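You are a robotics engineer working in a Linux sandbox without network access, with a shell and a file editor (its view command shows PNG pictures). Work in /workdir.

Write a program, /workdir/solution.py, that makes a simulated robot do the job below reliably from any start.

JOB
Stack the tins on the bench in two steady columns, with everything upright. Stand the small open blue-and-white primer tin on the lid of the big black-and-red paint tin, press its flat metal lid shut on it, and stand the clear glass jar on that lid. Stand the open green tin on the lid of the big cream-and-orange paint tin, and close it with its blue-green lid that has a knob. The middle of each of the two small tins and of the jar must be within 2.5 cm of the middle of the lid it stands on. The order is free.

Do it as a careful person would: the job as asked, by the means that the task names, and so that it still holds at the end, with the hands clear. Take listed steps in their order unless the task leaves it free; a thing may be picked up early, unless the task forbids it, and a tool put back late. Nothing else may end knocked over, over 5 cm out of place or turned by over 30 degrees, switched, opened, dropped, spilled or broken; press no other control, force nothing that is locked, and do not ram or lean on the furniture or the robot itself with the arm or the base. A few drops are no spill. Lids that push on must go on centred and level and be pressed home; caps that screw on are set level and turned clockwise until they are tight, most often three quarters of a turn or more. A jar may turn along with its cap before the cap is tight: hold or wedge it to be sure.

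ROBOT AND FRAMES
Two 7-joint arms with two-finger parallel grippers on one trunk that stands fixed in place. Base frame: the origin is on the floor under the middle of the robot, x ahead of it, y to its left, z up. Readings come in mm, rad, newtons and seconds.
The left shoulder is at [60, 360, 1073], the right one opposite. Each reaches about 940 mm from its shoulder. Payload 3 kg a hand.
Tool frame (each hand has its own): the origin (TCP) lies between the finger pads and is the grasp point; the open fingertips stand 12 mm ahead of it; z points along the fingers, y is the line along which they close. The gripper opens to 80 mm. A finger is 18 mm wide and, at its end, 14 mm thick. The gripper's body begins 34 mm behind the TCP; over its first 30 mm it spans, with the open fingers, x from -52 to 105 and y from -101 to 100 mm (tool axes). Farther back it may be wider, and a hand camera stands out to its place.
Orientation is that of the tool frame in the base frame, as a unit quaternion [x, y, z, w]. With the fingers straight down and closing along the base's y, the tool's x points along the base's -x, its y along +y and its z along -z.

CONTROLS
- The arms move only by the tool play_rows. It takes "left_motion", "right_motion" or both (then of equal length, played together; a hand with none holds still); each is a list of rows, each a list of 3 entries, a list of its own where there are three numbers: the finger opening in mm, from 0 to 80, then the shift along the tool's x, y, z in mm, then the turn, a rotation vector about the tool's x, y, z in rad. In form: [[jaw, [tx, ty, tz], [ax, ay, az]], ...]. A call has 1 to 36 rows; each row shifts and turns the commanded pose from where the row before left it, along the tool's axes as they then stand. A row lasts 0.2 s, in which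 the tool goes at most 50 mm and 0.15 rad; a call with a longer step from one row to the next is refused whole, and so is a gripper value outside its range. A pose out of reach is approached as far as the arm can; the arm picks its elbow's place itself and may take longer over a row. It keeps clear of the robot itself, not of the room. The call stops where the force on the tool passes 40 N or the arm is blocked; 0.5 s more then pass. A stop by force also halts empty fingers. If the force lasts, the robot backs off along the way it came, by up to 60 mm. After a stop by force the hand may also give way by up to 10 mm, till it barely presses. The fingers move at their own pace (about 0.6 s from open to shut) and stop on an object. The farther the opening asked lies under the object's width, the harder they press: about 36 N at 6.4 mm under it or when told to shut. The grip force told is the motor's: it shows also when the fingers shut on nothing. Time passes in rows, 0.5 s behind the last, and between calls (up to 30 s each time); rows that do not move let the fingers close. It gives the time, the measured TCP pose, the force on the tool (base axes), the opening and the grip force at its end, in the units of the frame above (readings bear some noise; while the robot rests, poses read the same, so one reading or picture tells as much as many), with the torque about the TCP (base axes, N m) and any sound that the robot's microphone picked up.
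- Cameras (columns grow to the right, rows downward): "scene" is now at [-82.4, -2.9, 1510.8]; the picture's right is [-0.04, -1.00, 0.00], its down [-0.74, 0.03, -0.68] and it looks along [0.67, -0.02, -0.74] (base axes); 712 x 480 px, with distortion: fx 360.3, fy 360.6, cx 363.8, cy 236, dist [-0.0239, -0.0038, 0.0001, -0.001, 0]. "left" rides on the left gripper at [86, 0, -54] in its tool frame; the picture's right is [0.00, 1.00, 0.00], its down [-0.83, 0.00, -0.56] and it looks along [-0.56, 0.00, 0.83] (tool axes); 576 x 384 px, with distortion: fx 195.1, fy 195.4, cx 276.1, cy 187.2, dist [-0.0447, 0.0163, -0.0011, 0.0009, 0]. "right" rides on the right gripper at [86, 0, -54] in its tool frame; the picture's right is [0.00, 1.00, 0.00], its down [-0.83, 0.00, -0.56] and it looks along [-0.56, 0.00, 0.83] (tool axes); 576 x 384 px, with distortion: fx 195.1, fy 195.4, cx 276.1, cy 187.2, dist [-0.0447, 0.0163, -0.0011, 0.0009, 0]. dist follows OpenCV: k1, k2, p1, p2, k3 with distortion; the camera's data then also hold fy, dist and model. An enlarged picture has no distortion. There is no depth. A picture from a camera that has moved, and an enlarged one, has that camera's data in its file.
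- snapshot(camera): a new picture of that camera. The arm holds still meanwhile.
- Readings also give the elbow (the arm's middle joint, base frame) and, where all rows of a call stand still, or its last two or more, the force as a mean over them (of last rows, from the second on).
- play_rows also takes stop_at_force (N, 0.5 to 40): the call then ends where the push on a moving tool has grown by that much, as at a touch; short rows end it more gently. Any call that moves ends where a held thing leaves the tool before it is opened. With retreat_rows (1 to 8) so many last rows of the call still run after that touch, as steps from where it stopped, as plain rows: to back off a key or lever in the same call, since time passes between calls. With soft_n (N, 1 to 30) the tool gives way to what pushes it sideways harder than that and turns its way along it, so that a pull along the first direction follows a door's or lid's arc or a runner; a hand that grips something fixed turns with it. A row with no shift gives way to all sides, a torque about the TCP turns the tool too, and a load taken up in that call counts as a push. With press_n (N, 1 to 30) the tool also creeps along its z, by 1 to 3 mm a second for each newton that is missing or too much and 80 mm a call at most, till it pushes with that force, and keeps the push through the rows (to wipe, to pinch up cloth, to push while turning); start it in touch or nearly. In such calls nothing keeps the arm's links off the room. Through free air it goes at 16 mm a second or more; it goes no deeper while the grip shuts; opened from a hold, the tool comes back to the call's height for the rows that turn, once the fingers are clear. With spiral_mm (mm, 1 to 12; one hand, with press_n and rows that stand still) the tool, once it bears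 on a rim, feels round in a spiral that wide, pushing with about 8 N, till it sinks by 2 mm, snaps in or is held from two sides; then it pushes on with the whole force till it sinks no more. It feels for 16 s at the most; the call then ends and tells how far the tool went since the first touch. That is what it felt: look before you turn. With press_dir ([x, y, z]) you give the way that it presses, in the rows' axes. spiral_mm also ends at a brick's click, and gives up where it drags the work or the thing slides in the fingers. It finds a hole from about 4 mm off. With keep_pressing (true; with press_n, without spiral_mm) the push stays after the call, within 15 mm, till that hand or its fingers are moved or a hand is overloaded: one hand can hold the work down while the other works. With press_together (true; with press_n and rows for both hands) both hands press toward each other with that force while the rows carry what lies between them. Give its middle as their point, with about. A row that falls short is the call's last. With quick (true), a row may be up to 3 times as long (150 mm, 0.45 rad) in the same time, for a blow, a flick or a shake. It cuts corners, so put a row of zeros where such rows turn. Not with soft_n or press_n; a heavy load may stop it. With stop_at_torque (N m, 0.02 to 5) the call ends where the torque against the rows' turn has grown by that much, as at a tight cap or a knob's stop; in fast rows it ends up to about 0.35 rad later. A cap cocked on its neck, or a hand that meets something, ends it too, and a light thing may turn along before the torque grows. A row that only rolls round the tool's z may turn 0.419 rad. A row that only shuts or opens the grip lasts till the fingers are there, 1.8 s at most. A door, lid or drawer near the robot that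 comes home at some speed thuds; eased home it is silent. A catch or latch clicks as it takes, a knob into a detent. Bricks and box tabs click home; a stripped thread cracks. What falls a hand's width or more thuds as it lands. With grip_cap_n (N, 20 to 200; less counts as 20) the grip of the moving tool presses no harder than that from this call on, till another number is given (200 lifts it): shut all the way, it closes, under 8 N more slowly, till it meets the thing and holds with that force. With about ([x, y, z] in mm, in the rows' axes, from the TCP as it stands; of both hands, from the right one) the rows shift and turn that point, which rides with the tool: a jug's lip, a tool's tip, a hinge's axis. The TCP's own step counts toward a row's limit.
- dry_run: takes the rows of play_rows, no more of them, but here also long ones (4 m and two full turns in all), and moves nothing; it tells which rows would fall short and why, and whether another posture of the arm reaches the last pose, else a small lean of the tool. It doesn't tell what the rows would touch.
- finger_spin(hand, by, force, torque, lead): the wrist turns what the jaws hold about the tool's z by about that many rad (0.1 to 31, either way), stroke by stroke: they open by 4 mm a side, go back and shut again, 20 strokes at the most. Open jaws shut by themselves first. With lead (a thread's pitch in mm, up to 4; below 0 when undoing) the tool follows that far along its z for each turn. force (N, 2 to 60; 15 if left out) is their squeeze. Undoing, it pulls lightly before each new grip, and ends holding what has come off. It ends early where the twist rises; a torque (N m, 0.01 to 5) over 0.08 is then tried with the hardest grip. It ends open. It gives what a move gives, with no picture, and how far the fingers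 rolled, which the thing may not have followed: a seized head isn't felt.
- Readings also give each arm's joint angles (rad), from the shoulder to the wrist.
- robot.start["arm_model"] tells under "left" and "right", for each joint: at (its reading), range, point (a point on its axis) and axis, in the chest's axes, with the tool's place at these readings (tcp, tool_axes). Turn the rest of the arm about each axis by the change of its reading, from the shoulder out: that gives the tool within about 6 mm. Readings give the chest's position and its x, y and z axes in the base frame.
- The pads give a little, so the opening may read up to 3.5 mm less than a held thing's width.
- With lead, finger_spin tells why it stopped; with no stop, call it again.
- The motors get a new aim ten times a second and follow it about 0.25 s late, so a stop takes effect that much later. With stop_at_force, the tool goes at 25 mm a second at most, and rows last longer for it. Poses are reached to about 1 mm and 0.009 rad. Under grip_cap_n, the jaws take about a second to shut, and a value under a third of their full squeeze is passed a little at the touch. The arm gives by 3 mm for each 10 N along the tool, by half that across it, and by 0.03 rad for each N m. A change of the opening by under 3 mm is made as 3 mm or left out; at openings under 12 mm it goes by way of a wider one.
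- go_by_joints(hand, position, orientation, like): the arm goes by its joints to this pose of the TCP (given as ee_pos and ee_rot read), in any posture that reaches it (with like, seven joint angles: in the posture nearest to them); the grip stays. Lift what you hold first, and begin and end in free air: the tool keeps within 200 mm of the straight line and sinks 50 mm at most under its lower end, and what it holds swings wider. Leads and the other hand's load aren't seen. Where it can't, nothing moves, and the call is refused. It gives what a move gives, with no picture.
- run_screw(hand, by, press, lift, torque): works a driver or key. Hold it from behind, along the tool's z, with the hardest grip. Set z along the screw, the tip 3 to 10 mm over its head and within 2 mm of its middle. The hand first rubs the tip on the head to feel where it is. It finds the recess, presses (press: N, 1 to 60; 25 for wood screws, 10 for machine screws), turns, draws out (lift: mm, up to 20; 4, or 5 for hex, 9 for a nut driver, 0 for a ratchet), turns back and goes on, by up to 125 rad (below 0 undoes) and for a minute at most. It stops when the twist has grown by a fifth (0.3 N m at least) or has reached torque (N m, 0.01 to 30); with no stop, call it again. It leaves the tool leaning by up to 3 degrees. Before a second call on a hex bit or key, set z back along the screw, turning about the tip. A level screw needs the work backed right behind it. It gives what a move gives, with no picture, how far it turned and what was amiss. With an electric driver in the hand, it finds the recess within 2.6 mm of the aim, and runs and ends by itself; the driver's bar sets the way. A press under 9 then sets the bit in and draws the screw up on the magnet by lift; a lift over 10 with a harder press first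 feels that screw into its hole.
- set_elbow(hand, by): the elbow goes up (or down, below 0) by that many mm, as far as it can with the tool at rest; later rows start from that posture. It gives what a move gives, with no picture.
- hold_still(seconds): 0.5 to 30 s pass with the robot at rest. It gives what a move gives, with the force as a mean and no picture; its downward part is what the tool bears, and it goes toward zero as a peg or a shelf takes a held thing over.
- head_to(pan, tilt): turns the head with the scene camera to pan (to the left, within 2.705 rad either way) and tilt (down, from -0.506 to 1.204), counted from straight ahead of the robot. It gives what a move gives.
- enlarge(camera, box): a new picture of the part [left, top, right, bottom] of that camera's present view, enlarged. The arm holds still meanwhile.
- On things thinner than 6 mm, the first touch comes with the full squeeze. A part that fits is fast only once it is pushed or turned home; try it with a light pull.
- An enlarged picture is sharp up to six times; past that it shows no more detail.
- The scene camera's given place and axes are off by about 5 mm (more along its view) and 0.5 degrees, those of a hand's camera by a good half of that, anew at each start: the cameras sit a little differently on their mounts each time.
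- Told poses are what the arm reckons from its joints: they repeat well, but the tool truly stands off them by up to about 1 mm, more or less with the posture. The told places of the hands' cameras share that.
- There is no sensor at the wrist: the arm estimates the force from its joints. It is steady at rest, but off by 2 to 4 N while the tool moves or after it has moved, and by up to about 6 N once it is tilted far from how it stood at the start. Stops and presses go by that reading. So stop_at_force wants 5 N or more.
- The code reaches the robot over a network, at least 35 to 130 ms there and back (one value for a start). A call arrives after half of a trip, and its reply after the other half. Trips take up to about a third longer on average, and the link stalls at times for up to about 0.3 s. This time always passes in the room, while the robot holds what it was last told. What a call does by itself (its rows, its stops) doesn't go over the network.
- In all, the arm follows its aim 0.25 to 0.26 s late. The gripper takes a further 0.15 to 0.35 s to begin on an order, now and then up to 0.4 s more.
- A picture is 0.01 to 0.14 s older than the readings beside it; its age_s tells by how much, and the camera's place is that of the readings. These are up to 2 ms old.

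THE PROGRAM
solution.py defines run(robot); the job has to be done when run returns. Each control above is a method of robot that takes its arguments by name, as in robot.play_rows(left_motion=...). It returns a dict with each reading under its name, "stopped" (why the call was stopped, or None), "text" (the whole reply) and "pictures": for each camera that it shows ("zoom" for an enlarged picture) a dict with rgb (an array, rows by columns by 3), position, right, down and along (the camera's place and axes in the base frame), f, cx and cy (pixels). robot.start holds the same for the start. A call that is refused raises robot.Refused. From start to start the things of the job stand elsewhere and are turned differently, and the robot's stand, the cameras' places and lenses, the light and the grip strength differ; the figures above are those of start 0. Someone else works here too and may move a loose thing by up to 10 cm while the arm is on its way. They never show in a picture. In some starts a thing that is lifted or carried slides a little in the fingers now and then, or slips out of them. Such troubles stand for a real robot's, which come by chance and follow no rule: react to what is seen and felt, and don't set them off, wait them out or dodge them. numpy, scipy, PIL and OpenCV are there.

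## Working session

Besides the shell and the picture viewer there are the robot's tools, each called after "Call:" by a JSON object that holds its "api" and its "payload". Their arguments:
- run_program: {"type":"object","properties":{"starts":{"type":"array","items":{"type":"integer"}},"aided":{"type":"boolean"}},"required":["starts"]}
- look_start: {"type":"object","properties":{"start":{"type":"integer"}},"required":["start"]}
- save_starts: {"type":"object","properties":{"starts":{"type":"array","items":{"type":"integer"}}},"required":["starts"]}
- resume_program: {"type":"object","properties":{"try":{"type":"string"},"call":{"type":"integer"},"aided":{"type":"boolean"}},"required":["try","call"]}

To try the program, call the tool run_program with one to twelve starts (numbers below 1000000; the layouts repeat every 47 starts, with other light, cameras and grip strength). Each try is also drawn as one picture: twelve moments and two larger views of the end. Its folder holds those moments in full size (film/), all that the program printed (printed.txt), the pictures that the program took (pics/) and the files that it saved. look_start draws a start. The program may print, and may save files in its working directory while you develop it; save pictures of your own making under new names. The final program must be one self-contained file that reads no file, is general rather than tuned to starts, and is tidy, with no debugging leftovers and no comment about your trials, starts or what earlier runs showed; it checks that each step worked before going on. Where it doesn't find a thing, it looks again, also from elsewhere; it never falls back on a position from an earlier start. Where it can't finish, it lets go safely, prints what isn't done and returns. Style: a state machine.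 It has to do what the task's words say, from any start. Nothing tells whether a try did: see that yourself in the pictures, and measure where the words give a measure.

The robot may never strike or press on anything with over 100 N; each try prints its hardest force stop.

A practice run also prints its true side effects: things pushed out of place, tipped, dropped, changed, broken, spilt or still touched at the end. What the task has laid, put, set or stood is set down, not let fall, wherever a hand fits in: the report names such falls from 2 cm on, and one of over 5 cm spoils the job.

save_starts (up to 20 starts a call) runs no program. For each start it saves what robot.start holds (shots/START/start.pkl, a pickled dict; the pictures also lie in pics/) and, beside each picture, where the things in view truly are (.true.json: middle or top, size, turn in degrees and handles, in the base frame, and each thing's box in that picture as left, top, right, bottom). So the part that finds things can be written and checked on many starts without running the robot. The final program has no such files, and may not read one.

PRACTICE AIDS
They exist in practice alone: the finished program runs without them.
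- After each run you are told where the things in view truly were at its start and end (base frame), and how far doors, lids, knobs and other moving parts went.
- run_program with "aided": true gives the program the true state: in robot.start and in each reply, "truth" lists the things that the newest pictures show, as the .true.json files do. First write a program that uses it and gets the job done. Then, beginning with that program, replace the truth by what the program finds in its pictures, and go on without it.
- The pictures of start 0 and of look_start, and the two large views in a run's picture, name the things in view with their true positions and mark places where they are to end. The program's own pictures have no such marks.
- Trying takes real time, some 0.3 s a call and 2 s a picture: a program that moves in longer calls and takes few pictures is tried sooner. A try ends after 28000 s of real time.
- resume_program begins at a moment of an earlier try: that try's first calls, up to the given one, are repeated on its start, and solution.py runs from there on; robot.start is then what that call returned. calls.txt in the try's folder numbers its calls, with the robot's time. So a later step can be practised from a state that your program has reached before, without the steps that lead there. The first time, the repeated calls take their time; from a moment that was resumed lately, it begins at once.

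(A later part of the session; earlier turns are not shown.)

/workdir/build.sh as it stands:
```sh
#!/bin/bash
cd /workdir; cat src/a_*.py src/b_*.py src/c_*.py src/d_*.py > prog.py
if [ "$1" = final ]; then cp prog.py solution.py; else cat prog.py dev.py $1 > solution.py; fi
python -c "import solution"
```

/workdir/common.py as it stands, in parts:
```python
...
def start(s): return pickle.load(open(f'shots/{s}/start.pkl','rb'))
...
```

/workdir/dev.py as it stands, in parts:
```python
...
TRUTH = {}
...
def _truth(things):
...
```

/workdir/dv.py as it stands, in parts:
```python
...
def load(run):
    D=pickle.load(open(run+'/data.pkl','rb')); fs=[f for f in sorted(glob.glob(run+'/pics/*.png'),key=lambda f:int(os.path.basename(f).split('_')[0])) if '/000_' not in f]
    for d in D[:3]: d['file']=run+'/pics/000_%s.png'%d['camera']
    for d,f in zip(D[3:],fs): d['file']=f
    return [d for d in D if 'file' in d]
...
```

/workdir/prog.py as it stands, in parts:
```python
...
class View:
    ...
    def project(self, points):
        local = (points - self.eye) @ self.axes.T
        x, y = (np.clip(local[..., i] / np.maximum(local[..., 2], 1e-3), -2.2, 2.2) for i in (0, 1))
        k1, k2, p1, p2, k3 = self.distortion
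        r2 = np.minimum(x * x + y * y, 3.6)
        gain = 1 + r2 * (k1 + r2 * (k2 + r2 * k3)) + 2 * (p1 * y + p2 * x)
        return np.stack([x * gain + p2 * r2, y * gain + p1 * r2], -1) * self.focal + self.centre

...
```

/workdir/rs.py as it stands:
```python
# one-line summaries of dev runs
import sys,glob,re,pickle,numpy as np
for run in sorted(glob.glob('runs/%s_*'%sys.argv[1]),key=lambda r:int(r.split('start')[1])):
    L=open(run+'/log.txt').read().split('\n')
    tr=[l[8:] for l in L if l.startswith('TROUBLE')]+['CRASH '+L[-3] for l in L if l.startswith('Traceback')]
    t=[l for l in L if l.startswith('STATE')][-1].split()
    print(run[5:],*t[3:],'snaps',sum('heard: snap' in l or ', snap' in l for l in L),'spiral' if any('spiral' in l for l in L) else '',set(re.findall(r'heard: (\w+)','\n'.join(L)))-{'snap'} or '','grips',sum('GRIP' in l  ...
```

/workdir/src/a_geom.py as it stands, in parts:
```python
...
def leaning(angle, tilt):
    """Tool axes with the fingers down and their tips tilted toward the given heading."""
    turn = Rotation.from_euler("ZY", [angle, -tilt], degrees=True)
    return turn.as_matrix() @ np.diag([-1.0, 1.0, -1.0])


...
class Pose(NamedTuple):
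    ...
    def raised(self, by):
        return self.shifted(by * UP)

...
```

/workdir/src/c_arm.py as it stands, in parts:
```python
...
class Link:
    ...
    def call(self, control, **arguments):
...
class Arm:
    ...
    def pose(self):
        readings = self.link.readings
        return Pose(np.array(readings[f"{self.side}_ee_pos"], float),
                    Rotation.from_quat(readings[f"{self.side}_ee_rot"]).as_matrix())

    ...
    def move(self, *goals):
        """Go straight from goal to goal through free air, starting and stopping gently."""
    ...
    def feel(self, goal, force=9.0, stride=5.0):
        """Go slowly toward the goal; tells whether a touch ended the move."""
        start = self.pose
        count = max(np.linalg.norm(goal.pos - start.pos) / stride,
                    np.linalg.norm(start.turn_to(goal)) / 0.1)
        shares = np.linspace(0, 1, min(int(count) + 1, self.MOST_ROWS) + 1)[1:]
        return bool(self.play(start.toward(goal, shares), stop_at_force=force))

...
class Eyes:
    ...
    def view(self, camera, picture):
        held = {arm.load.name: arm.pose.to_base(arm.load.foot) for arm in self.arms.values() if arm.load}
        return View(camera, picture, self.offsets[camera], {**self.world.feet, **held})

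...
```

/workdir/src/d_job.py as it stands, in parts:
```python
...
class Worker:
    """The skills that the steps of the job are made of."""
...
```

```bash
cd /workdir && python rs.py 018; grep -n "STATE cap_green" -A45 runs/018_start31/log.txt | cut -c1-260 | head -60
```

```text
018_start26 t=427 rss=193 sys=1 cpu 21 snaps 2   grips 4 maxtilt 14 | stand_jar the glass jar doesn't show where it was
018_start27 t=383 rss=188 sys=1 cpu 17 snaps 2   grips 5 maxtilt 14 | 
018_start29 t=395 rss=191 sys=1 cpu 17 snaps 2   grips 5 maxtilt 12 | stand_jar the glass jar doesn't show where it was
018_start31 t=393 rss=210 sys=1 cpu 24 snaps 1  {'thud'} grips 5 maxtilt 180 | cap_green the lid with the knob left the fingers
018_start33 t=350 rss=187 sys=1 cpu 16 snaps 2   grips 4 maxtilt 14 | 
018_start35 t=353 rss=188 sys=1 cpu 16 snaps 2   grips 4 maxtilt 14 | 
018_start36 t=391 rss=198 sys=1 cpu 18 snaps 2   grips 6 maxtilt 14 | cap_green the lid with the knob left the fingers
018_start37 t=352 rss=189 sys=1 cpu 16 snaps 2   grips 4 maxtilt 14 | 
200:STATE cap_green #158 t=255 rss=187 sys=1 cpu 17
201-  GRIP knob lid right (17, 0, 42.0)
202-    #161 256.6 r play 2  [728.5, -159.6, 1168.3] F [-0.5, -0.7, 1.3] T [-0.17, 0.17, -0.03] w 32.0 0.0 q [ 0.   0.2  0.3  1.6 -0.1  0.9  0.1] 
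203-      #162 find sight right green 28 pitch 0.73 0.85 0.85 0.22 0.22 0.18 [ 756.7 -151.4  923. ] err [1.7 1.6]
204-    #164 260.4 r play 15  [620.1, -448.2, 965.4] F [-0.1, 2.4, 0.6] T [-0.31, 0.14, 0.03] w 50.0 0.2 q [-0.2  0.1  0.1  2.3 -0.   0.4  0. ] 
205-      #165 find glance right knob lid 30 pitch 1.13 0.76 0.76 0.32 0.30 0.07 [ 620.5 -448.4  762. ] err [0.5 1.6]
206-      #166 find sight right knob lid 28 pitch 0.58 0.81 0.81 0.34 0.25 0.07 [ 621.4 -448.6  762. ] err [1.4 1.4]
207-    #167 266.4 r play 25 {'stop_at_force': 9.0} [620.9, -448.7, 843.1] F [-1.2, 0.7, 2.1] T [-0.1, -0.04, 0.04] w 50.0 0.0 q [-0.2  0.4  0.   2.3 -0.1  0.1  0.1] 
208-      #168 fit knob lid 0.77 [0. 0. 0.] err [1.4 1.4]
209-    #169 268.7 r play 8 {'stop_at_force': 9.0} [621.2, -448.8, 803.9] F [1.0, 1.7, 2.7] T [-0.29, 0.28, 0.15] w 50.0 0.1 q [-0.2  0.5  0.   2.3 -0.1  0.   0.1] 
210-    #170 270.3 r play 3  [621.4, -448.8, 804.1] F [-0.2, 0.6, 1.8] T [-0.07, 0.17, -0.07] w 19.6 34.4 q [-0.2  0.5  0.   2.3 -0.1  0.   0.1] 
211-    #171 271.5 r play 3  [620.8, -448.4, 829.2] F [-0.1, -0.2, -0.7] T [-0.22, 0.03, -0.08] w 19.6 33.8 q [-0.2  0.4  0.   2.3 -0.1  0.1  0.1] 
212-        TRUE knob lid [620.0, -449.0, 784.0] -> [620.0, -448.0, 809.0] tilt 0 [787.0, 831.0]
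213-    #173 275.7 r play 26  [621.3, -448.2, 1074.8] F [-0.8, 0.1, -1.0] T [-0.23, 0.01, -0.01] w 0.0 25.0 q [-0.2 -0.1  0.1  2.2  0.   0.7  0. ] stopped in row 18 (right hand): the held thing left the tool; the commanded pose is now th heard: thud
214-        TRUE knob lid [620.0, -449.0, 809.0] -> [439.0, -402.0, 652.0] tilt 121 [579.0, 726.0]
215-TROUBLE cap_green the lid with the knob left the fingers
216-STATE recover #173 t=276 rss=187 sys=1 cpu 17
217-    #174 277.1 l play 3  [366.2, 536.2, 1255.7] F [0.5, -0.5, 0.5] T [0.12, 0.02, 0.2] w 24.8 0.0 q [-0.2 -0.6 -0.2  2.2 -0.1  1.6  0.1]  heard: thud
218-        TRUE knob lid [439.0, -402.0, 652.0] -> [209.0, -304.0, 23.0] tilt 172 [-10.0, 56.0]
219-    #175 278.7 r play 3  [621.4, -448.2, 1074.8] F [-1.0, 0.9, -0.1] T [-0.32, 0.05, -0.03] w 24.8 0.0 q [-0.2 -0.1  0.1  2.2  0.   0.7  0. ] 
220-        TRUE knob lid [209.0, -304.0, 23.0] -> [206.0, -303.0, 22.0] tilt 180 [0.0, 44.0]
221-    #177 282.1 r play 13  [363.0, -535.2, 1252.8] F [0.1, 0.6, -0.1] T [-0.23, 0.08, -0.1] w 24.8 0.1 q [-0.4 -0.6 -0.1  2.2 -0.1  1.6  0.1] 
222-  world black[-0.7 -1. ] cream[0.7 1.6] timer[-0.1 -1.4] jar[-0.4  0.5] primer[-0.9 -1. ] flat lid[-0.9 -1. ] green[1.7 1.6]
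223-STATE survey #177 t=282 rss=187 sys=1 cpu 17
224-      #179 find sight scene knob lid 35 pitch 0.64 0.18 0.18 0.16 0.10 0.10 [368.7 651.7 762. ] err [162.7 954.7]
225-      #180 find sight scene knob lid 35 pitch 0.61 0.22 0.20 0.17 0.17 0.12 [ 345.7 -672.8  762. ] err [ 139.7 -369.8]
226-      #181 find sight scene knob lid 35 pitch 0.85 0.25 0.23 0.23 0.18 0.15 [ 972.7 -579.9  762. ] err [ 766.7 -276.9]
227-      #183 find sight scene knob lid 35 pitch 0.80 0.15 0.15 0.11 0.09 0.07 [858.2 -37.4 762. ] err [652.2 265.6]
228-      #184 find sight scene knob lid 35 pitch 0.86 0.00 0.00 0.00 0.00 0.00 [984.6  53.8 762. ] err [778.6 356.8]
229-      #185 find sight scene knob lid 35 pitch 0.84 0.00 0.00 0.00 0.00 0.00 [ 956.5 -184.4  762. ] err [750.5 118.6]
230-      #187 find sight scene knob lid 35 pitch 0.84 0.00 0.00 0.00 0.00 0.00 [ 952.9 -195.6  762. ] err [746.9 107.4]
231-      #188 find sight scene knob lid 35 pitch 0.80 0.20 0.17 0.11 0.10 0.07 [857.7 -38.8 762. ] err [651.7 264.2]
232-      #189 find sight scene knob lid 35 pitch 0.86 0.23 0.21 0.21 0.18 0.14 [986.2 -91.2 762. ] err [780.2 211.8]
233-      #191 find sight scene knob lid 35 pitch 0.86 0.00 0.00 0.00 0.00 0.00 [983.9  53.3 762. ] err [777.9 356.3]
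234-      #192 find sight scene knob lid 35 pitch 0.85 0.03 0.00 0.00 0.00 0.00 [944.7  89.4 762. ] err [738.7 392.4]
235-      #193 find sight scene knob lid 35 pitch 0.83 0.10 0.10 0.09 0.07 0.06 [912.9 372.1 762. ] err [706.9 675.1]
236-    #195 290.0 r play 20  [727.5, -159.5, 1195.8] F [1.0, -0.5, 1.2] T [-0.19, 0.12, 0.11] w 24.8 0.1 q [ 0.   0.2  0.3  1.6 -0.1  1.   0.1] 
237-      #196 find sight right knob lid 60 pitch 0.61 0.33 0.25 0.17 0.17 0.14 [ 766.5 -149.4 1044. ] err [560.5 153.6]
238-    #198 294.9 r play 20  [362.8, -535.5, 1251.5] F [-0.2, 1.0, 0.9] T [-0.26, 0.33, 0.04] w 24.8 0.1 q [-0.4 -0.6 -0.1  2.2 -0.1  1.6  0.1] 
239-    #200 300.5 l play 24  [633.8, 3.3, 1061.7] F [0.3, 0.4, 1.9] T [0.07, -0.24, 0.2] w 24.8 0.0 q [ 0.3  0.3  0.3  1.7 -0.1  0.9  0.1] 
240-      #202 find sight left knob lid 35 pitch 0.61 0.29 0.29 0.24 0.21 0.19 [ 982.  -194.9  762. ] err [776.  108.1]
241-      #203 find sight left knob lid 35 pitch 0.54 0.14 0.13 0.13 0.11 0.09 [ 917.3 -100.9  762. ] err [711.3 202.1]
242-      #204 find sight left knob lid 35 pitch 0.57 0.11 0.11 0.09 0.08 0.07 [ 509.2 -318.8  762. ] err [303.2 -15.8]
243-    #206 306.8 l play 24  [362.8, 535.0, 1252.9] F [-0.1, -0.3, -0.7] T [0.07, -0.06, 0.25] w 24.8 0.0 q [-0.2 -0.7 -0.2  2.2 -0.1  1.6  0.1] 
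244-    #208 310.7 r play 16  [630.6, -286.2, 1061.0] F [1.3, 0.5, 0.7] T [-0.29, 0.19, -0.01] w 24.8 0.0 q [-0.1  0.   0.2  2.1 -0.   0.8  0. ] 
245-      #210 find sight right knob lid 35 pitch 0.56 0.25 0.22 0.20 0.20 0.15 [ 957.7 -591.8  762. ] err [ 751.7 -288.8]
```

View /workdir/runs/018_start31/film.png

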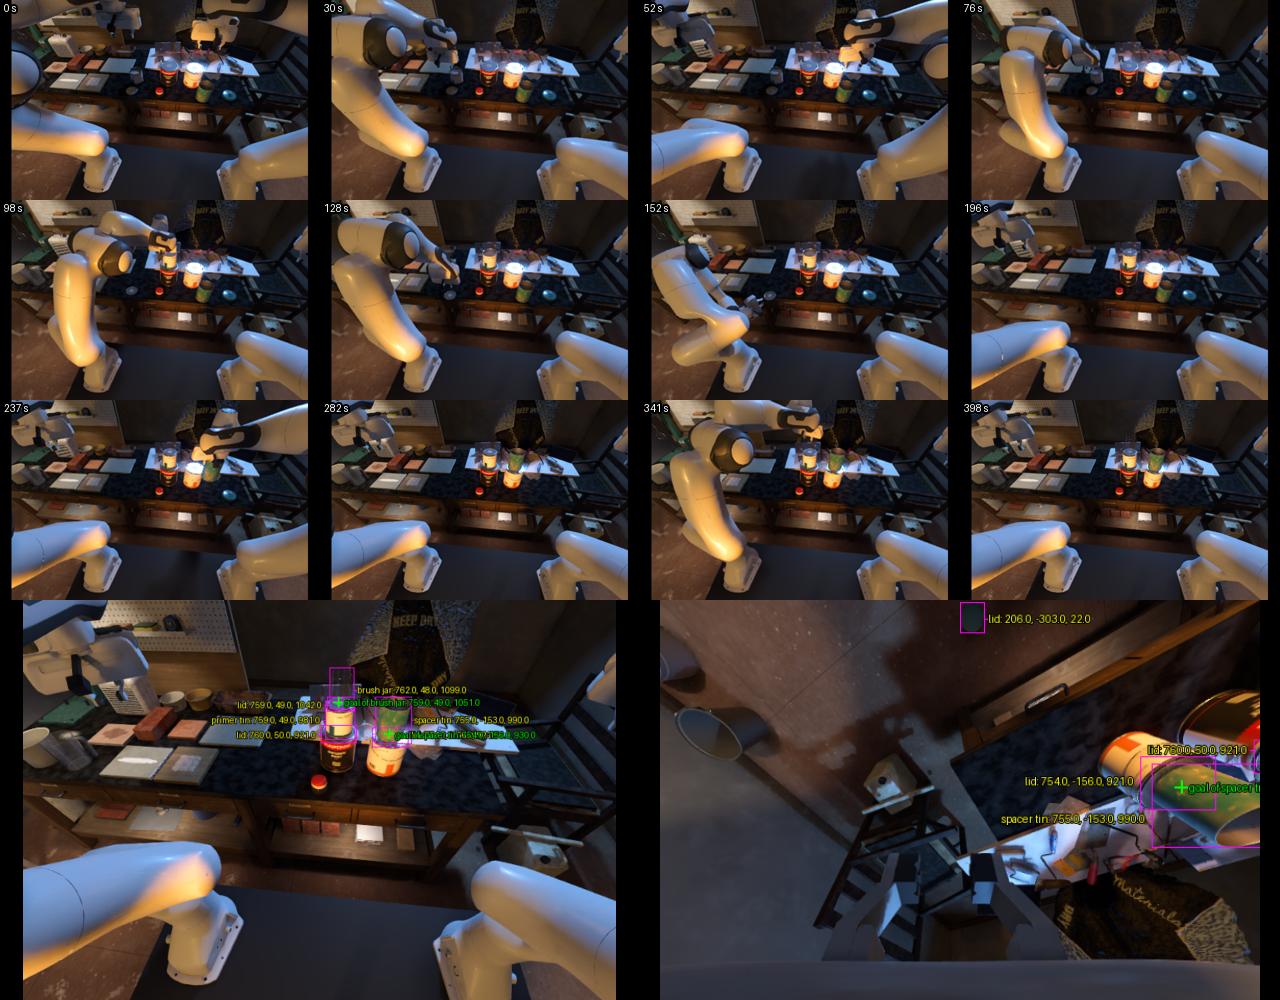

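```bash
cd /workdir && for f in runs/01[2-8]_*/log.txt; do grep -H -B3 -A3 "left the tool" $f | cut -c1-230 | sed 's/ T \[[^]]*\]//; s/ q \[[^]]*\]//; s#runs/##; s#/log.txt##' ; done | head -120; cat carry.py
```

```text
013_start15-    #54 70.8 l play 13 {'stop_at_force': 9.0} [796.9, 349.7, 905.9] F [0.8, -1.9, 3.0] w 38.6 0.1 
013_start15-    #55 73.0 l play 8 {'stop_at_force': 9.0} [796.5, 350.0, 866.6] F [-1.3, 0.2, 1.4] w 38.6 0.1 
013_start15-    #56 74.6 l play 3  [796.3, 349.8, 866.7] F [-0.6, -2.0, 2.0] w 3.3 23.6 
013_start15:    #57 76.1 l play 3  [797.0, 349.8, 892.8] F [-1.9, -1.3, 1.8] w 0.0 16.8 stopped in row 3 (left hand): the held thing left the tool; the comm
013_start15-        TRUE primer [793.0, 299.0, 820.0] -> [794.0, 304.0, 820.0] tilt 0 [762.0, 879.0]
013_start15-TROUBLE stand_primer the primer tin left the fingers
013_start15-STATE recover #57 t=76 cpu 10
013_start4-    #160 272.9 r play 3  [468.9, -449.0, 802.0] F [0.5, 0.0, 4.7] w 19.4 44.6 
013_start4-    #161 274.1 r play 3  [468.1, -449.0, 826.1] F [0.5, -1.5, -0.5] w 19.4 45.0 
013_start4-        TRUE knob lid [471.0, -449.0, 784.0] -> [470.0, -449.0, 808.0] tilt 0 [786.0, 830.0]
013_start4:    #163 275.9 r play 24  [468.4, -449.4, 862.7] F [1.4, 0.5, 0.2] w 0.0 35.4 stopped in row 6 (right hand): the held thing left the tool; the co
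013_start4-        TRUE knob lid [470.0, -449.0, 808.0] -> [465.0, -450.0, 784.0] tilt 0 [762.0, 806.0]
013_start4-TROUBLE cap_green the lid with the knob left the fingers
013_start4-STATE recover #163 t=276 cpu 12
014_start4-    #50 65.7 l play 8 {'stop_at_force': 9.0} [617.7, 253.1, 866.5] F [-0.5, 0.6, -0.5] w 37.8 0.1 
014_start4-    #51 67.3 l play 3  [617.6, 253.6, 866.4] F [-0.5, 1.6, -1.0] w 4.0 45.2 
014_start4-    #53 68.9 l play 3  [618.0, 254.2, 890.4] F [0.5, 2.8, -0.9] w 2.6 45.3 
014_start4:    #55 70.3 l play 15  [617.6, 252.8, 924.7] F [1.1, -0.1, -1.9] w 0.0 34.3 stopped in row 5 (left hand): the held thing left the tool; the com
014_start4-        TRUE primer [604.0, 206.0, 821.0] -> [603.0, 204.0, 820.0] tilt 0 [762.0, 879.0]
014_start4-TROUBLE stand_primer the primer tin left the fingers
014_start4-STATE recover #55 t=70 cpu 9
--
014_start4-    #73 92.6 l play 3  [618.4, 251.9, 865.4] F [-0.8, -0.5, 1.5] w 3.2 45.0 
014_start4-    #75 94.1 l play 3  [618.2, 252.3, 890.8] F [2.0, 1.2, -11.0] w 3.2 45.0 
014_start4-        TRUE primer [603.0, 204.0, 820.0] -> [604.0, 206.0, 843.0] tilt 3 [781.0, 905.0]
014_start4:    #77 96.0 l play 15  [618.7, 252.7, 944.0] F [2.2, 2.1, -0.8] w 0.0 34.8 stopped in row 6 (left hand): the held thing left the tool; the comma
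014_start4-        TRUE primer [604.0, 206.0, 843.0] -> [615.0, 240.0, 820.0] tilt 0 [762.0, 879.0]
014_start4-TROUBLE stand_primer the primer tin left the fingers
014_start4-STATE recover #77 t=96 cpu 10
015_start17-      #49 find glance left primer 30 pitch 1.01 0.83 0.83 0.16 0.14 [767.5 324.5 762. ] err [ 1.5 -0.5]
015_start17-    #50 65.2 l play 9 {'stop_at_force': 9.0} [769.0, 377.0, 865.9] F [3.1, -1.1, 2.1] w 37.8 0.0 
015_start17-    #51 66.8 l play 3  [768.7, 376.7, 866.1] F [1.1, 0.9, 1.4] w 4.6 35.6 
015_start17:    #53 69.0 l play 3  [769.1, 375.9, 893.1] F [3.1, -0.5, -0.1] w 0.0 26.9 stopped in row 3 (left hand): the held thing left the tool; the comma
015_start17-        TRUE primer [766.0, 326.0, 820.0] -> [766.0, 329.0, 820.0] tilt 0 [762.0, 879.0]
015_start17-TROUBLE stand_primer the primer tin left the fingers
015_start17-STATE recover #53 t=69 cpu 7
015_start7-    #154 277.8 r play 3  [669.6, -450.7, 804.4] F [-0.6, -1.0, -0.5] w 19.8 43.3 
015_start7-    #155 279.2 r play 3  [669.2, -450.5, 829.0] F [-0.2, -0.9, -0.6] w 19.8 43.0 
015_start7-        TRUE knob lid [670.0, -450.0, 784.0] -> [670.0, -450.0, 809.0] tilt 0 [787.0, 830.0]
015_start7:    #157 285.1 r play 24  [670.1, -450.9, 887.2] F [0.1, 1.3, -2.4] w 0.0 31.2 stopped in row 7 (right hand): the held thing left the tool; the
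015_start7-        TRUE knob lid [670.0, -450.0, 808.0] -> [685.0, -457.0, 784.0] tilt 0 [762.0, 806.0]
015_start7-TROUBLE cap_green the lid with the knob left the fingers
015_start7-STATE recover #157 t=285 cpu 86
016_start14-    #51 71.7 l play 3  [660.5, 358.4, 865.8] F [1.7, 0.7, 0.3] w 4.2 21.9 
016_start14-    #53 73.5 l play 3  [660.7, 358.5, 890.2] F [-0.6, -1.6, -10.4] w 5.9 21.9 
016_start14-        TRUE primer [657.0, 308.0, 820.0] -> [656.0, 315.0, 838.0] tilt 8 [769.0, 906.0]
016_start14:    #55 76.2 l play 15  [660.8, 359.5, 1011.0] F [0.0, 2.4, 0.3] w 0.0 17.5 stopped in row 10 (left hand): the held thing left the tool; the com
016_start14-        TRUE primer [657.0, 315.0, 838.0] -> [656.0, 364.0, 820.0] tilt 0 [762.0, 879.0]
016_start14-TROUBLE stand_primer the primer tin left the fingers
016_start14-STATE recover #55 t=76 rss=187 sys=0 cpu 9
--
016_start14-    #152 252.7 r play 3  [462.6, -203.8, 909.1] F [0.4, 4.2, -2.6] w 6.8 18.2 
016_start14-        TRUE green [478.0, -252.0, 830.0] -> [474.0, -239.0, 840.0] tilt 12 [761.0, 919.0]
016_start14-        TRUE green [474.0, -239.0, 840.0] -> [476.0, -253.0, 848.0] tilt 0 [780.0, 916.0]
016_start14:    #154 255.0 r play 14  [462.7, -204.4, 1003.7] F [1.5, 2.8, 0.6] w 0.0 17.3 stopped in row 8 (right hand): the held thing left the tool; the c
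016_start14-        TRUE green [476.0, -253.0, 848.0] -> [434.0, -178.0, 838.0] tilt 11 [758.0, 918.0]
016_start14-TROUBLE stand_green the green tin left the fingers
016_start14-STATE recover #154 t=255 rss=191 sys=1 cpu 13
016_start17-    #51 68.0 l play 3  [768.1, 376.1, 865.8] F [4.3, -1.8, 0.3] w 4.6 34.8 
016_start17-    #53 69.6 l play 3  [768.3, 376.1, 890.1] F [2.1, 0.7, -11.8] w 4.6 34.8 
016_start17-        TRUE primer [766.0, 325.0, 820.0] -> [766.0, 327.0, 843.0] tilt 2 [783.0, 904.0]
016_start17:    #55 71.7 l play 15  [768.4, 377.1, 969.0] F [2.9, 0.1, -0.7] w 0.0 26.8 stopped in row 8 (left hand): the held thing left the tool; the comm
016_start17-        TRUE primer [766.0, 327.0, 843.0] -> [764.0, 398.0, 820.0] tilt 0 [762.0, 879.0]
016_start17-TROUBLE stand_primer the primer tin left the fingers
016_start17-STATE recover #55 t=72 rss=187 sys=0 cpu 9
016_start7-        TRUE jar [682.0, -114.0, 817.0] -> [685.0, -116.0, 817.0] tilt 0 [762.0, 873.0]
016_start7-    #195 331.9 l play 3  [662.6, -142.9, 883.4] F [-0.5, 2.1, -2.3] w 4.3 42.6 
016_start7-        TRUE jar [685.0, -116.0, 817.0] -> [685.0, -117.0, 832.0] tilt 1 [775.0, 888.0]
016_start7:    #197 335.3 l play 23  [663.1, -143.2, 1043.7] F [0.7, -0.2, 0.7] w 0.0 33.1 stopped in row 13 (left hand): the held thing left the tool; the 
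016_start7-        TRUE jar [685.0, -117.0, 832.0] -> [636.0, -208.0, 823.0] tilt 10 [760.0, 886.0]
016_start7-TROUBLE stand_jar the glass jar left the fingers
016_start7-STATE recover #197 t=335 rss=187 sys=1 cpu 14
017_start4-    #167 279.4 r play 3  [469.8, -449.5, 804.1] F [1.9, -0.3, 1.6] w 19.4 45.1 
017_start4-    #168 280.6 r play 3  [469.4, -449.3, 828.9] F [2.1, -0.2, 0.1] w 19.4 44.7 
017_start4-        TRUE knob lid [470.0, -449.0, 784.0] -> [470.0, -449.0, 809.0] tilt 0 [787.0, 831.0]
017_start4:    #170 284.3 r play 24  [468.5, -448.7, 1032.9] F [2.0, -0.4, 0.5] w 0.0 33.1 stopped in row 16 (right hand): the held thing left the tool; the c
017_start4-        TRUE knob lid [470.0, -449.0, 809.0] -> [542.0, -438.0, 784.0] tilt 0 [762.0, 806.0]
017_start4-TROUBLE cap_green the lid with the knob left the fingers
017_start4-STATE recover #170 t=284 rss=187 sys=1 cpu 14
018_start31-    #170 270.3 r play 3  [621.4, -448.8, 804.1] F [-0.2, 0.6, 1.8] w 19.6 34.4 
018_start31-    #171 271.5 r play 3  [620.8, -448.4, 829.2] F [-0.1, -0.2, -0.7] w 19.6 33.8 
018_start31-        TRUE knob lid [620.0, -449.0, 784.0] -> [620.0, -448.0, 809.0] tilt 0 [787.0, 831.0]
018_start31:    #173 275.7 r play 26  [621.3, -448.2, 1074.8] F [-0.8, 0.1, -1.0] w 0.0 25.0 stopped in row 18 (right hand): the held thing left the tool; 
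018_start31-        TRUE knob lid [620.0, -449.0, 809.0] -> [439.0, -402.0, 652.0] tilt 121 [579.0, 726.0]
018_start31-TROUBLE cap_green the lid with the knob left the fingers
018_start31-STATE recover #173 t=276 rss=187 sys=1 cpu 17
018_start36-      #167 fit knob lid 0.74 [ 0.9 -0.4  0. ] err [1.2 0.3]
018_start36-    #168 264.6 r play 9 {'stop_at_force': 9.0} [621.2, -399.2, 803.8] F [1.4, 0.2, -0.4] w 50.2 0.1 
018_start36-    #169 266.2 r play 3  [621.3, -399.1, 803.7] F [0.2, -0.5, -0.4] w 19.6 20.9 
018_start36:    #170 267.4 r play 3  [621.0, -398.7, 828.7] F [2.1, -0.6, -0.4] w 0.0 16.1 stopped in row 3 (right hand): the held thing left the tool; the
018_start36-        TRUE knob lid [620.0, -399.0, 784.0] -> [620.0, -402.0, 784.0] tilt 0 [762.0, 806.0]
018_start36-TROUBLE cap_green the lid with the knob left the fingers
018_start36-STATE recover #170 t=267 rss=187 sys=1 cpu 16
# per carry: grip width, and true tilt / slide of the held thing just before set-down
import sys,glob,re,pickle,numpy as np
for run in sorted(glob.glob('runs/%s_*'%sys.argv[1]),key=lambda r:int(r.split('start')[1])):
    o=[]
    for d in pickle.load(open(run+'/data.pkl','rb')):
        if 'check_support' in d['by']:
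            k=list(d['bodies'])[-1]; t=d['truth'].get(k); H={'primer':117,'green':135,'jar':110,'knob lid':44,'flat lid':3.5}[k]
            if t: o.append('%s %d° %s'%(k[:4],t['tilt'],(np.array(t['centre'])-d['bodies'][k]-[0,0,H/2]).round().astype(int).tolist()))
    L=open(run+'/log.txt').read()
    print(run[9:],' | '.join(o),'creepstops',len(re.findall(r"'stop_at_force': 9.0}.*stopped",L)))
```

```bash
cd /workdir && for s in 26 29; do grep -n "STATE stand_jar" -A75 runs/018_start$s/log.txt | sed 's/ T \[[^]]*\]//; s/ q \[[^]]*\]//' | cut -c1-200 | sed -n 18,60p; echo; done
```

```text
259-        TRUE jar [617.0, 35.0, 817.0] -> [620.0, 33.0, 817.0] tilt 0 [762.0, 872.0]
260-    #213 351.6 l play 3  [602.0, 2.7, 878.9] F [-1.0, -0.9, -1.3] w 4.9 43.2 
261-        TRUE jar [620.0, 33.0, 817.0] -> [621.0, 33.0, 842.0] tilt 0 [786.0, 897.0]
262-    #215 357.2 l play 25  [601.1, 2.0, 1189.0] F [0.0, -1.1, -0.3] w 4.9 42.6 
263-        TRUE jar [621.0, 33.0, 842.0] -> [620.0, 32.0, 1152.0] tilt 1 [1096.0, 1207.0]
264-    #216 361.0 l play 16  [739.7, 124.1, 1189.1] F [-1.9, -0.6, 1.5] w 4.9 42.8 
265-        TRUE jar [620.0, 32.0, 1152.0] -> [761.0, 152.0, 1152.0] tilt 0 [1097.0, 1207.0]
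266-    #217 362.0 l play 2  [739.5, 123.8, 1186.3] F [-1.1, -0.4, 1.8] w 4.9 42.7 
267-        TRUE jar [761.0, 152.0, 1152.0] -> [762.0, 152.0, 1149.0] tilt 1 [1094.0, 1205.0]
268-      #218 fit flat lid 0.76 [-0.4  0.   0. ] err [ 0.5 -0.2]
269-    #219 365.6 l play 15 {'stop_at_force': 7} [740.3, 123.4, 1142.3] F [-1.4, -1.9, 1.9] w 4.9 43.1 
270-        TRUE jar [762.0, 151.0, 1149.0] -> [762.0, 151.0, 1105.0] tilt 1 [1050.0, 1160.0]
271-    #220 368.5 l play 16 {'stop_at_force': 5.5} [739.7, 122.8, 1135.8] F [-0.1, -1.7, 3.7] w 4.9 43.0 stopped in row 12 (left hand): the force on the tool changed by as much as was asked; the 
272-        TRUE jar [762.0, 151.0, 1105.0] -> [762.0, 151.0, 1099.0] tilt 0 [1044.0, 1154.0]
273-    #221 370.1 l play 3  [739.7, 122.8, 1135.8] F [0.2, -1.9, 3.3] w 31.9 0.0 
274-    #222 372.6 l play 10 {'stop_at_force': 9.0} [739.5, 122.9, 1180.7] F [0.2, -2.5, 1.2] w 31.9 0.0 
275-    #224 373.8 l play 2  [739.9, 123.1, 1200.9] F [0.4, -1.1, 1.3] w 31.9 0.0 
276-    #225 375.5 l play 6  [718.5, 165.0, 1263.4] F [0.9, -2.4, 1.8] w 31.9 0.1 
277-      #226 find sight left jar 28 pitch 0.64 0.24 0.24 0.15 0.02 0.02 [ 765.   150.  1043.5] err [ 4. -1.]
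278-      #227 find sight left jar 130 pitch 1.17 0.22 0.17 0.15 0.12 0.09 [ 762.4  149.9 1043.5] err [ 1.4 -1.1]
279-      #228 find sight scene jar 40 pitch 0.61 0.29 0.29 0.17 0.08 0.07 [ 766.   150.7 1043.5] err [ 5.  -0.3]
280-TROUBLE stand_jar the glass jar doesn't show where it was
281-STATE recover #228 t=376 rss=187 sys=1 cpu 17
282-    #230 380.6 l play 20  [363.8, 535.3, 1252.6] F [0.6, -1.2, 3.4] w 31.9 0.0 
283-    #231 382.2 r play 3  [363.5, -536.3, 1251.3] F [-1.1, 0.3, 0.4] w 25.1 0.1 
284-  world black[ 0.2 -0.7] cream[-1.9 -0.6] timer[ 0.4 -0.4] primer[0.2 0.1] flat lid[ 0.8 -0.2] green[ 0.2 -0.4] knob lid[ 0.2 -0.4]
285-STATE survey #231 t=382 rss=187 sys=1 cpu 17
286-      #234 find sight scene jar 35 pitch 0.64 0.05 0.05 0.04 0.04 0.02 [626.  151.8 762. ] err [-135.     0.8]
287-      #235 find sight scene jar 35 pitch 0.75 0.12 0.11 0.05 0.04 0.00 [ 827.9 -151.1  762. ] err [  66.9 -302.1]
288-      #236 find sight scene jar 35 pitch 0.76 0.14 0.14 0.07 0.05 0.00 [853.5  28.5 762. ] err [  92.5 -122.5]
289-      #238 find sight scene jar 35 pitch 0.64 0.07 0.04 0.02 0.02 0.01 [644.1  99.8 762. ] err [-116.9  -51.2]
290-      #239 find sight scene jar 35 pitch 0.76 0.10 0.09 0.07 0.02 0.00 [ 828.7 -151.2  762. ] err [  67.7 -302.2]
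291-      #240 find sight scene jar 35 pitch 0.74 0.04 0.04 0.02 0.01 0.01 [ 797.8 -219.4  762. ] err [  36.8 -370.4]
292-      #242 find sight scene jar 35 pitch 0.65 0.07 0.05 0.05 0.04 0.01 [636.3  98.1 762. ] err [-124.7  -52.9]
293-      #243 find sight scene jar 35 pitch 0.76 0.14 0.14 0.13 0.02 0.01 [853.6  28.1 762. ] err [  92.6 -122.9]
294-      #244 find sight scene jar 35 pitch 0.81 0.00 0.00 0.00 0.00 0.00 [978.1 178.2 762. ] err [217.1  27.2]
295-    #246 389.0 l play 20  [716.4, 163.1, 1262.1] F [-1.3, -0.5, 2.4] w 31.9 0.1 
296-      #247 find sight left jar 60 pitch 0.64 0.23 0.23 0.18 0.16 0.15 [ 765.6  149.8 1043.5] err [ 4.6 -1.2]
297-    #249 391.2 l play 7  [656.5, 81.0, 1142.6] F [-0.2, -0.6, 4.7] w 31.9 0.2 
298-    #250 392.6 l play 4  [655.8, 80.3, 1061.5] F [0.1, -0.6, 3.9] w 31.9 0.1 
299-      #252 find sight left jar 35 pitch 0.65 0.06 0.05 0.02 0.01 0.00 [695.2  -1.9 762. ] err [ -65.8 -152.9]
300-      #253 find sight left jar 35 pitch 0.59 0.18 0.05 0.02 0.02 0.00 [849.2  35.3 762. ] err [  88.2 -115.7]
301-      #254 find sight left jar 35 pitch 0.62 0.03 0.03 0.03 0.02 0.01 [ 745.  -204.5  762. ] err [ -16.  -355.5]

240-STATE recover #195 t=331 rss=188 sys=1 cpu 15
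241-    #197 338.2 l play 29  [364.3, 535.4, 1251.8] F [1.3, -0.5, -0.2] w 38.0 0.0 
242-    #198 339.8 r play 3  [363.3, -534.6, 1252.7] F [-2.2, 0.3, 2.1] w 25.1 0.1 
243-  world black[ 1.5 -0.2] cream[-1.7  0.8] timer[ 0.7 -0. ] primer[2.  1.2] flat lid[1.9 0.2] green[-0.8  1.4] knob lid[-0.8  1.4]
244-STATE survey #198 t=340 rss=188 sys=1 cpu 15
245-      #201 find sight scene jar 35 pitch 0.69 0.54 0.54 0.22 0.08 [ 607.9 -188.7  762. ] err [ 0.9 -0.7]
246-  world black[ 1.5 -0.2] cream[-1.7  0.8] timer[ 0.7 -0. ] primer[2.  1.2] flat lid[1.9 0.2] green[-0.8  1.4] knob lid[-0.8  1.4] jar[ 0.9 -0.7]
247:STATE stand_jar #201 t=340 rss=191 sys=1 cpu 16
248-  GRIP jar left (17, -35.5, 92.0)
249-    #204 345.4 l play 20  [722.3, 161.0, 1154.0] F [1.2, -1.1, -0.5] w 38.0 0.1 
250-      #205 find sight left flat lid 28 pitch 0.51 0.84 0.84 0.17 0.13 0.08 [ 749.1  150.1 1040. ] err [2.1 0.1]
251-    #207 349.6 l play 16  [574.8, -202.7, 1085.0] F [1.5, -0.5, -0.7] w 38.0 0.0 
252-    #208 351.5 l play 6  [575.7, -203.8, 966.3] F [1.7, -1.8, 1.0] w 38.0 0.1 
253-      #209 find glance left jar 30 pitch 1.15 0.34 0.34 0.09 0.03 [ 611.1 -191.9  762. ] err [ 4.1 -3.9]
254-      #210 find sight left jar 28 pitch 0.74 0.42 0.42 0.02 [ 610.3 -190.8  762. ] err [ 3.3 -2.8]
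255-    #211 355.5 l play 15 {'stop_at_force': 9.0} [578.2, -206.2, 894.6] F [1.1, -2.2, 0.3] w 38.0 0.0 
256-      #212 fit jar 0.27 [0.  1.6 0. ] err [ 3.3 -1.2]
257-    #213 357.1 l play 4  [575.5, -204.0, 967.1] F [1.2, -1.3, -0.6] w 38.0 0.2 
258-      #214 find sight left jar 28 pitch 0.73 0.38 0.38 0.02 0.02 0.02 [ 610.7 -191.1  762. ] err [ 3.7 -3.1]
259-    #215 361.0 l play 15 {'stop_at_force': 9.0} [577.8, -204.8, 894.0] F [1.5, -1.5, -0.4] w 38.0 0.0 
260-    #216 363.4 l play 9 {'stop_at_force': 9.0} [578.6, -205.4, 853.1] F [1.8, -2.4, 0.0] w 38.0 0.1 
261-    #217 365.2 l play 3  [578.1, -205.7, 853.8] F [1.9, -3.4, -0.1] w 4.8 44.2 
262-        TRUE jar [607.0, -188.0, 817.0] -> [611.0, -192.0, 817.0] tilt 0 [762.0, 872.0]
263-    #219 366.8 l play 3  [578.5, -205.5, 878.0] F [1.8, -1.4, -1.0] w 4.8 44.4 
264-        TRUE jar [611.0, -192.0, 817.0] -> [611.0, -192.0, 841.0] tilt 1 [786.0, 897.0]
265-    #221 373.4 l play 29  [578.2, -205.4, 1238.1] F [1.1, -0.7, -2.9] w 4.8 44.2 
266-        TRUE jar [611.0, -192.0, 841.0] -> [610.0, -192.0, 1201.0] tilt 1 [1145.0, 1257.0]
267-    #222 379.8 l play 29  [737.8, 117.0, 1237.8] F [1.1, -0.9, -1.9] w 4.4 44.6 
268-        TRUE jar [610.0, -192.0, 1201.0] -> [751.0, 149.0, 1200.0] tilt 2 [1143.0, 1257.0]
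269-    #223 381.7 l play 6  [739.2, 115.7, 1186.4] F [1.0, -1.1, -2.1] w 4.4 44.6 
270-        TRUE jar [751.0, 149.0, 1200.0] -> [752.0, 148.0, 1149.0] tilt 2 [1092.0, 1205.0]
271-      #224 fit flat lid 0.81 [-0.4  0.   0. ] err [1.7 0.1]
272-    #225 385.4 l play 15 {'stop_at_force': 7} [738.5, 115.6, 1142.2] F [0.7, -2.1, -2.4] w 4.4 44.1 
273-        TRUE jar [752.0, 148.0, 1149.0] -> [751.0, 148.0, 1104.0] tilt 2 [1048.0, 1161.0]
274-    #226 388.1 l play 16 {'stop_at_force': 5.5} [738.2, 115.6, 1136.8] F [0.1, -1.4, -1.8] w 4.4 44.0 stopped in row 10 (left hand): the force on the tool changed by as much as was asked; the 
275-        TRUE jar [751.0, 148.0, 1104.0] -> [751.0, 148.0, 1099.0] tilt 1 [1043.0, 1156.0]
276-    #227 389.8 l play 3  [738.2, 115.4, 1136.8] F [0.2, -1.5, -0.4] w 32.4 0.0 
277-    #228 392.4 l play 10 {'stop_at_force': 9.0} [738.1, 116.3, 1181.6] F [2.2, -2.1, -0.8] w 32.4 0.0 
278-    #230 393.6 l play 2  [738.0, 115.8, 1202.1] F [0.4, -2.3, -0.6] w 32.4 0.1 
279-    #231 395.0 l play 4  [704.4, 162.7, 1263.1] F [1.4, -1.9, 0.9] w 32.4 0.1 
280-      #232 find sight left jar 28 pitch 0.64 0.36 0.36 0.31 0.23 0.03 [ 754.3  148.1 1043.5] err [4.3 0.1]
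281-  world black[ 1.5 -0.2] cream[-1.7  0.8] timer[ 0.7 -0. ] primer[2.  1.2] flat lid[2.1 0.1] green[-0.8  1.4] knob lid[-0.8  1.4] jar[4.3 0.1]
282-STATE finish #232 t=395 rss=191 sys=1 cpu 17
```

```bash
cd /workdir && python carry.py 017; python carry.py 018; python - <<'E'
import pickle
D=pickle.load(open('runs/018_start31/data.pkl','rb'))
print(D[5]['truth']['knob lid'])
for i,d in enumerate(D):
    if any(f[0]=='knob lid' for f in d['finds']) and d['n']<175: print(i,d['n'],d['camera'],d['by'][-3:],d['pic']['position'])
E
cat vp.py; ls runs/018_start31/pics | head -30
```

```text
start4 prim 3° [0, 2, -2] | flat 0° [-1, 1, 0] | gree 1° [1, -1, -1] | knob 3° [-1, 1, -1] | jar 0° [1, 1, 1] creepstops 0
start7 prim 1° [0, 0, -3] | flat 0° [0, -2, 0] | gree 2° [1, 3, -13] | knob 2° [0, 0, -1] | jar 0° [0, -2, 0] creepstops 1
start14 prim 9° [2, 5, -7] | flat 0° [1, 0, 0] | gree 2° [0, 1, -1] | knob 0° [0, 0, 0] | jar 0° [0, 0, 0] creepstops 0
start15 prim 4° [2, 2, -4] | flat 0° [-1, 0, 0] | gree 2° [-1, 3, -3] | knob 0° [2, 2, 0] | jar 0° [1, 0, 0] creepstops 0
start17 prim 1° [0, 0, -1] | flat 0° [-1, 1, 0] | gree 1° [1, 3, -11] | knob 0° [1, 1, 0] | jar 1° [0, 0, 0] creepstops 0
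start22 prim 6° [1, 3, -6] | flat 0° [-1, 0, -1] | gree 1° [2, -2, -1] | knob 0° [1, 0, -1] | jar 1° [-1, -3, -1] creepstops 0
start23 prim 0° [0, 0, -1] | flat 0° [-1, 1, 0] | gree 2° [-3, 2, -1] | knob 0° [1, 1, 0] | jar 0° [1, -2, -1] creepstops 0
start24 prim 1° [1, 1, -1] | flat 0° [-1, -1, 0] | gree 1° [-1, 1, 0] | knob 0° [2, 1, 0] | jar 1° [0, -2, 0] creepstops 0
start26 prim 3° [-1, 1, -3] | flat 0° [0, 1, 0] | gree 0° [1, 2, 0] | knob 0° [1, 1, 0] | jar 1° [1, -1, 0] creepstops 0
start27 prim 5° [-3, -1, -4] | flat 0° [0, 1, 0] | gree 1° [1, 1, 0] | knob 1° [0, 0, 0] | jar 1° [1, -1, 0] creepstops 0
start29 prim 2° [0, 0, -2] | flat 0° [-2, 0, -1] | gree 1° [0, -2, -2] | knob 2° [2, 0, 0] | jar 2° [2, -2, -1] creepstops 0
start31 prim 4° [0, 3, -4] | flat 0° [0, 2, -1] | gree 0° [1, 1, 0] | jar 0° [1, 1, 0] creepstops 0
start33 prim 0° [1, -1, -1] | flat 0° [0, -1, 0] | gree 1° [0, -1, 1] | knob 0° [1, 0, 0] | jar 0° [0, -1, 0] creepstops 0
start35 prim 1° [0, 0, -1] | flat 0° [-2, 0, 0] | gree 1° [-2, -2, 0] | knob 0° [0, -1, -1] | jar 1° [0, -1, 0] creepstops 0
start36 prim 8° [3, 6, -13] | flat 0° [2, 1, 0] | gree 1° [1, -1, -1] | knob 0° [0, -1, 0] | jar 1° [2, 1, -1] creepstops 0
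start37 prim 3° [-2, 3, -3] | flat 0° [0, 1, 0] | gree 1° [1, 0, 0] | knob 1° [0, 0, 0] | jar 1° [2, 0, 0] creepstops 0
{'name': 'lid', 'centre': [620.0, -450.0, 784.0], 'size': [112.0, 112.0, 44.0], 'yaw': -90.0, 'tilt': 0, 'foot_top_z': [762.0, 806.0], 'handles': [[620.0, -450.0, 801.0]]}
8 6 scene ['search', 'sight', 'enlarged'] [ -84.6    8.1 1508.2]
28 42 right ['glance', 'whole', 'keep'] [ 429.2 -273.2 1056.4]
29 45 right ['glance', 'whole', 'keep'] [ 557.4 -155.7 1080.7]
30 48 right ['glance', 'whole', 'keep'] [ 510.1 -249.1 1135.1]
46 138 right ['glance', 'whole', 'keep'] [ 481.4 -205.4 1013.1]
53 165 right ['glance', 'whole', 'keep'] [ 524.4 -432.   991.8]
54 166 right ['measure', 'sight', 'enlarged'] [ 524.5 -431.9  991.8]
import sys,glob,re,pickle,numpy as np
o=[]
for run in sorted(glob.glob('runs/%s_*/data.pkl'%sys.argv[1])):
    D=pickle.load(open(run,'rb'))
    a=[d for d in D if 'lay' in d['by']][-1]; d=[d for d in D if 'press_shut' in d['by']][0]; T=d['truth']
    o.append('%s:%.0f/%.0f'%(run.split('/')[1][9:],np.hypot(*np.subtract(T['flat lid']['centre'],T['primer']['centre'])[:2]),np.hypot(*np.subtract(a['truth']['primer']['centre'],T['primer']['centre'])[:2])))
print('start:lid off tin/tin pushed',*o)
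000_left.json
000_left.png
000_right.json
000_right.png
000_scene.json
000_scene.png
001_zoom.json
001_zoom.png
002_zoom.json
002_zoom.png
003_zoom.json
003_zoom.png
004_zoom.json
004_zoom.png
005_zoom.json
005_zoom.png
007_zoom.json
007_zoom.png
008_zoom.json
008_zoom.png
009_zoom.json
009_zoom.png
010_zoom.json
010_zoom.png
011_zoom.json
011_zoom.png
012_zoom.json
012_zoom.png
013_zoom.json
013_zoom.png
```

```bash
cd /workdir && cat > x_knob.py <<'E'

def run(robot):
    _truth(robot.start.get('truth'))
    w = Worker(robot); arm = w.arms['right']
    k = np.array(TRUTH['knob lid']['centre']); k[2] = 762
    p = Pose(k + [-25, 0, 66], leaning(0, 45))
    arm.move(p.raised(250), p)
    r = w.link.call('snapshot', camera='right')['pictures']['right']
    v = w.eyes.view('right', r)
    c = v.project(k + [0, 0, 28])
    r = w.link.call('enlarge', camera='right', box=[int(c[0]-60), int(c[1]-40), int(c[0]+60), int(c[1]+40)])['pictures']['zoom']
    v = w.eyes.view('right', r); im = cv2.resize(r['rgb'][..., ::-1], None, fx=2, fy=2)
    im = (255 * (im / 255.) ** 0.5).astype(np.uint8)
    for z in range(15, 50, 5):
        for y in range(-30, 31, 5):
            q = v.project(k + [0, y, z]) * 2 + .5
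            cv2.circle(im, (int(q[0]), int(q[1])), 1, (0, 255, 255), -1)
        cv2.putText(im, str(z), (int(q[0]) - 30, int(q[1])), 0, 0.5, (0, 255, 255))
    cv2.imwrite('knob_side.png', im)
    for tilt in (0, 17):
        for jaw in (50, 36, 27):
            arm.jaw = jaw
            p = Pose(k + [0, 0, 48], leaning(0, tilt))
            arm.move(p.raised(20), p)
            arm.feel(p.raised(-20), force=5, stride=0.7)
            print(tilt, jaw, arm.pose.pos - k, w.link.readings['right_force'])
E
./build.sh x_knob.py
```

```text
(no output)
```

Call:
{"api": "run_program", "payload": {"starts": [33], "aided": true}}

```text
start 33: the program ran to its end; ended at 44 s after 22 calls; force stops 0; side effects: none; picture: runs/019_start33/film.png
truly, at the start (base frame, mm): primer tin middle [728.0, 303.0, 820.0], turned 47.0 degrees; lid middle [741.0, 119.0, 921.0], turned -169.0 degrees; lid middle [600.0, 400.0, 764.0], turned -90.0 degrees; brush jar middle [581.0, 3.0, 817.0], turned -76.0 degrees; spacer tin middle [711.0, -263.0, 829.0], turned -78.0 degrees; lid middle [739.0, -88.0, 921.0], turned -109.0 degrees; lid middle [620.0, -400.0, 784.0], turned -90.0 degrees; emulsion tin middle [739.0, -88.0, 840.0], turned -109.0 degrees; dial middle [580.0, 160.0, 810.0], turned to 0.0 degrees (shut 0.0, open 355.0)
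truly, at the end (base frame, mm): primer tin middle [728.0, 303.0, 820.0], turned 47.0 degrees; lid middle [741.0, 119.0, 921.0], turned -169.0 degrees; lid middle [600.0, 400.0, 764.0], turned -90.0 degrees; brush jar middle [581.0, 3.0, 817.0], turned -76.0 degrees; spacer tin middle [711.0, -263.0, 829.0], turned -78.0 degrees; lid middle [739.0, -88.0, 921.0], turned -109.0 degrees; lid middle [620.0, -400.0, 784.0], turned -90.0 degrees; tan rag middle [863.0, -314.0, 765.0], its own corners [[888.0, -222.0, 769.0], [809.0, -345.0, 763.0], [890.0, -402.0, 767.0], [810.0, -282.0, 763.0]], 62% lying open; safety drawer middle [735.0, -232.0, 634.0], slid to 0.0 (shut 0.0, open 330.0); emulsion tin middle [739.0, -88.0, 840.0], turned -109.0 degrees; short jointer middle [974.0, -533.0, 792.0], turned 67.0 degrees; flat jointer middle [1072.0, -394.0, 793.0], turned 6.0 degrees; dial middle [580.0, 160.0, 810.0], turned to 0.0 degrees (shut 0.0, open 355.0)
truly, parts that move: dial turns from 0 (shut) to 355 (open) degrees: 0 at the start, 0 to 0 on the way, 0 at the end; safety drawer slides from 0 (shut) to 330 (open) mm: 0 at the start, 0 to 0 on the way, 0 at the end
0 50 [ 0.2  0.  39. ] [1.4, 0.6, 2.1]
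0 36 [ 0.2  0.6 38.8] [0.1, -0.2, 2.0]
0 27 [ 0.3  0.4 38.9] [0.0, 2.7, 2.8]
17 50 [ 0.1  0.7 40.9] [1.6, 1.5, 1.4]
17 36 [ 0.2 -0.3 41. ] [1.4, 1.7, 1.7]
17 27 [ 0.2  0.  41.1] [1.8, 2.2, 2.8]
```

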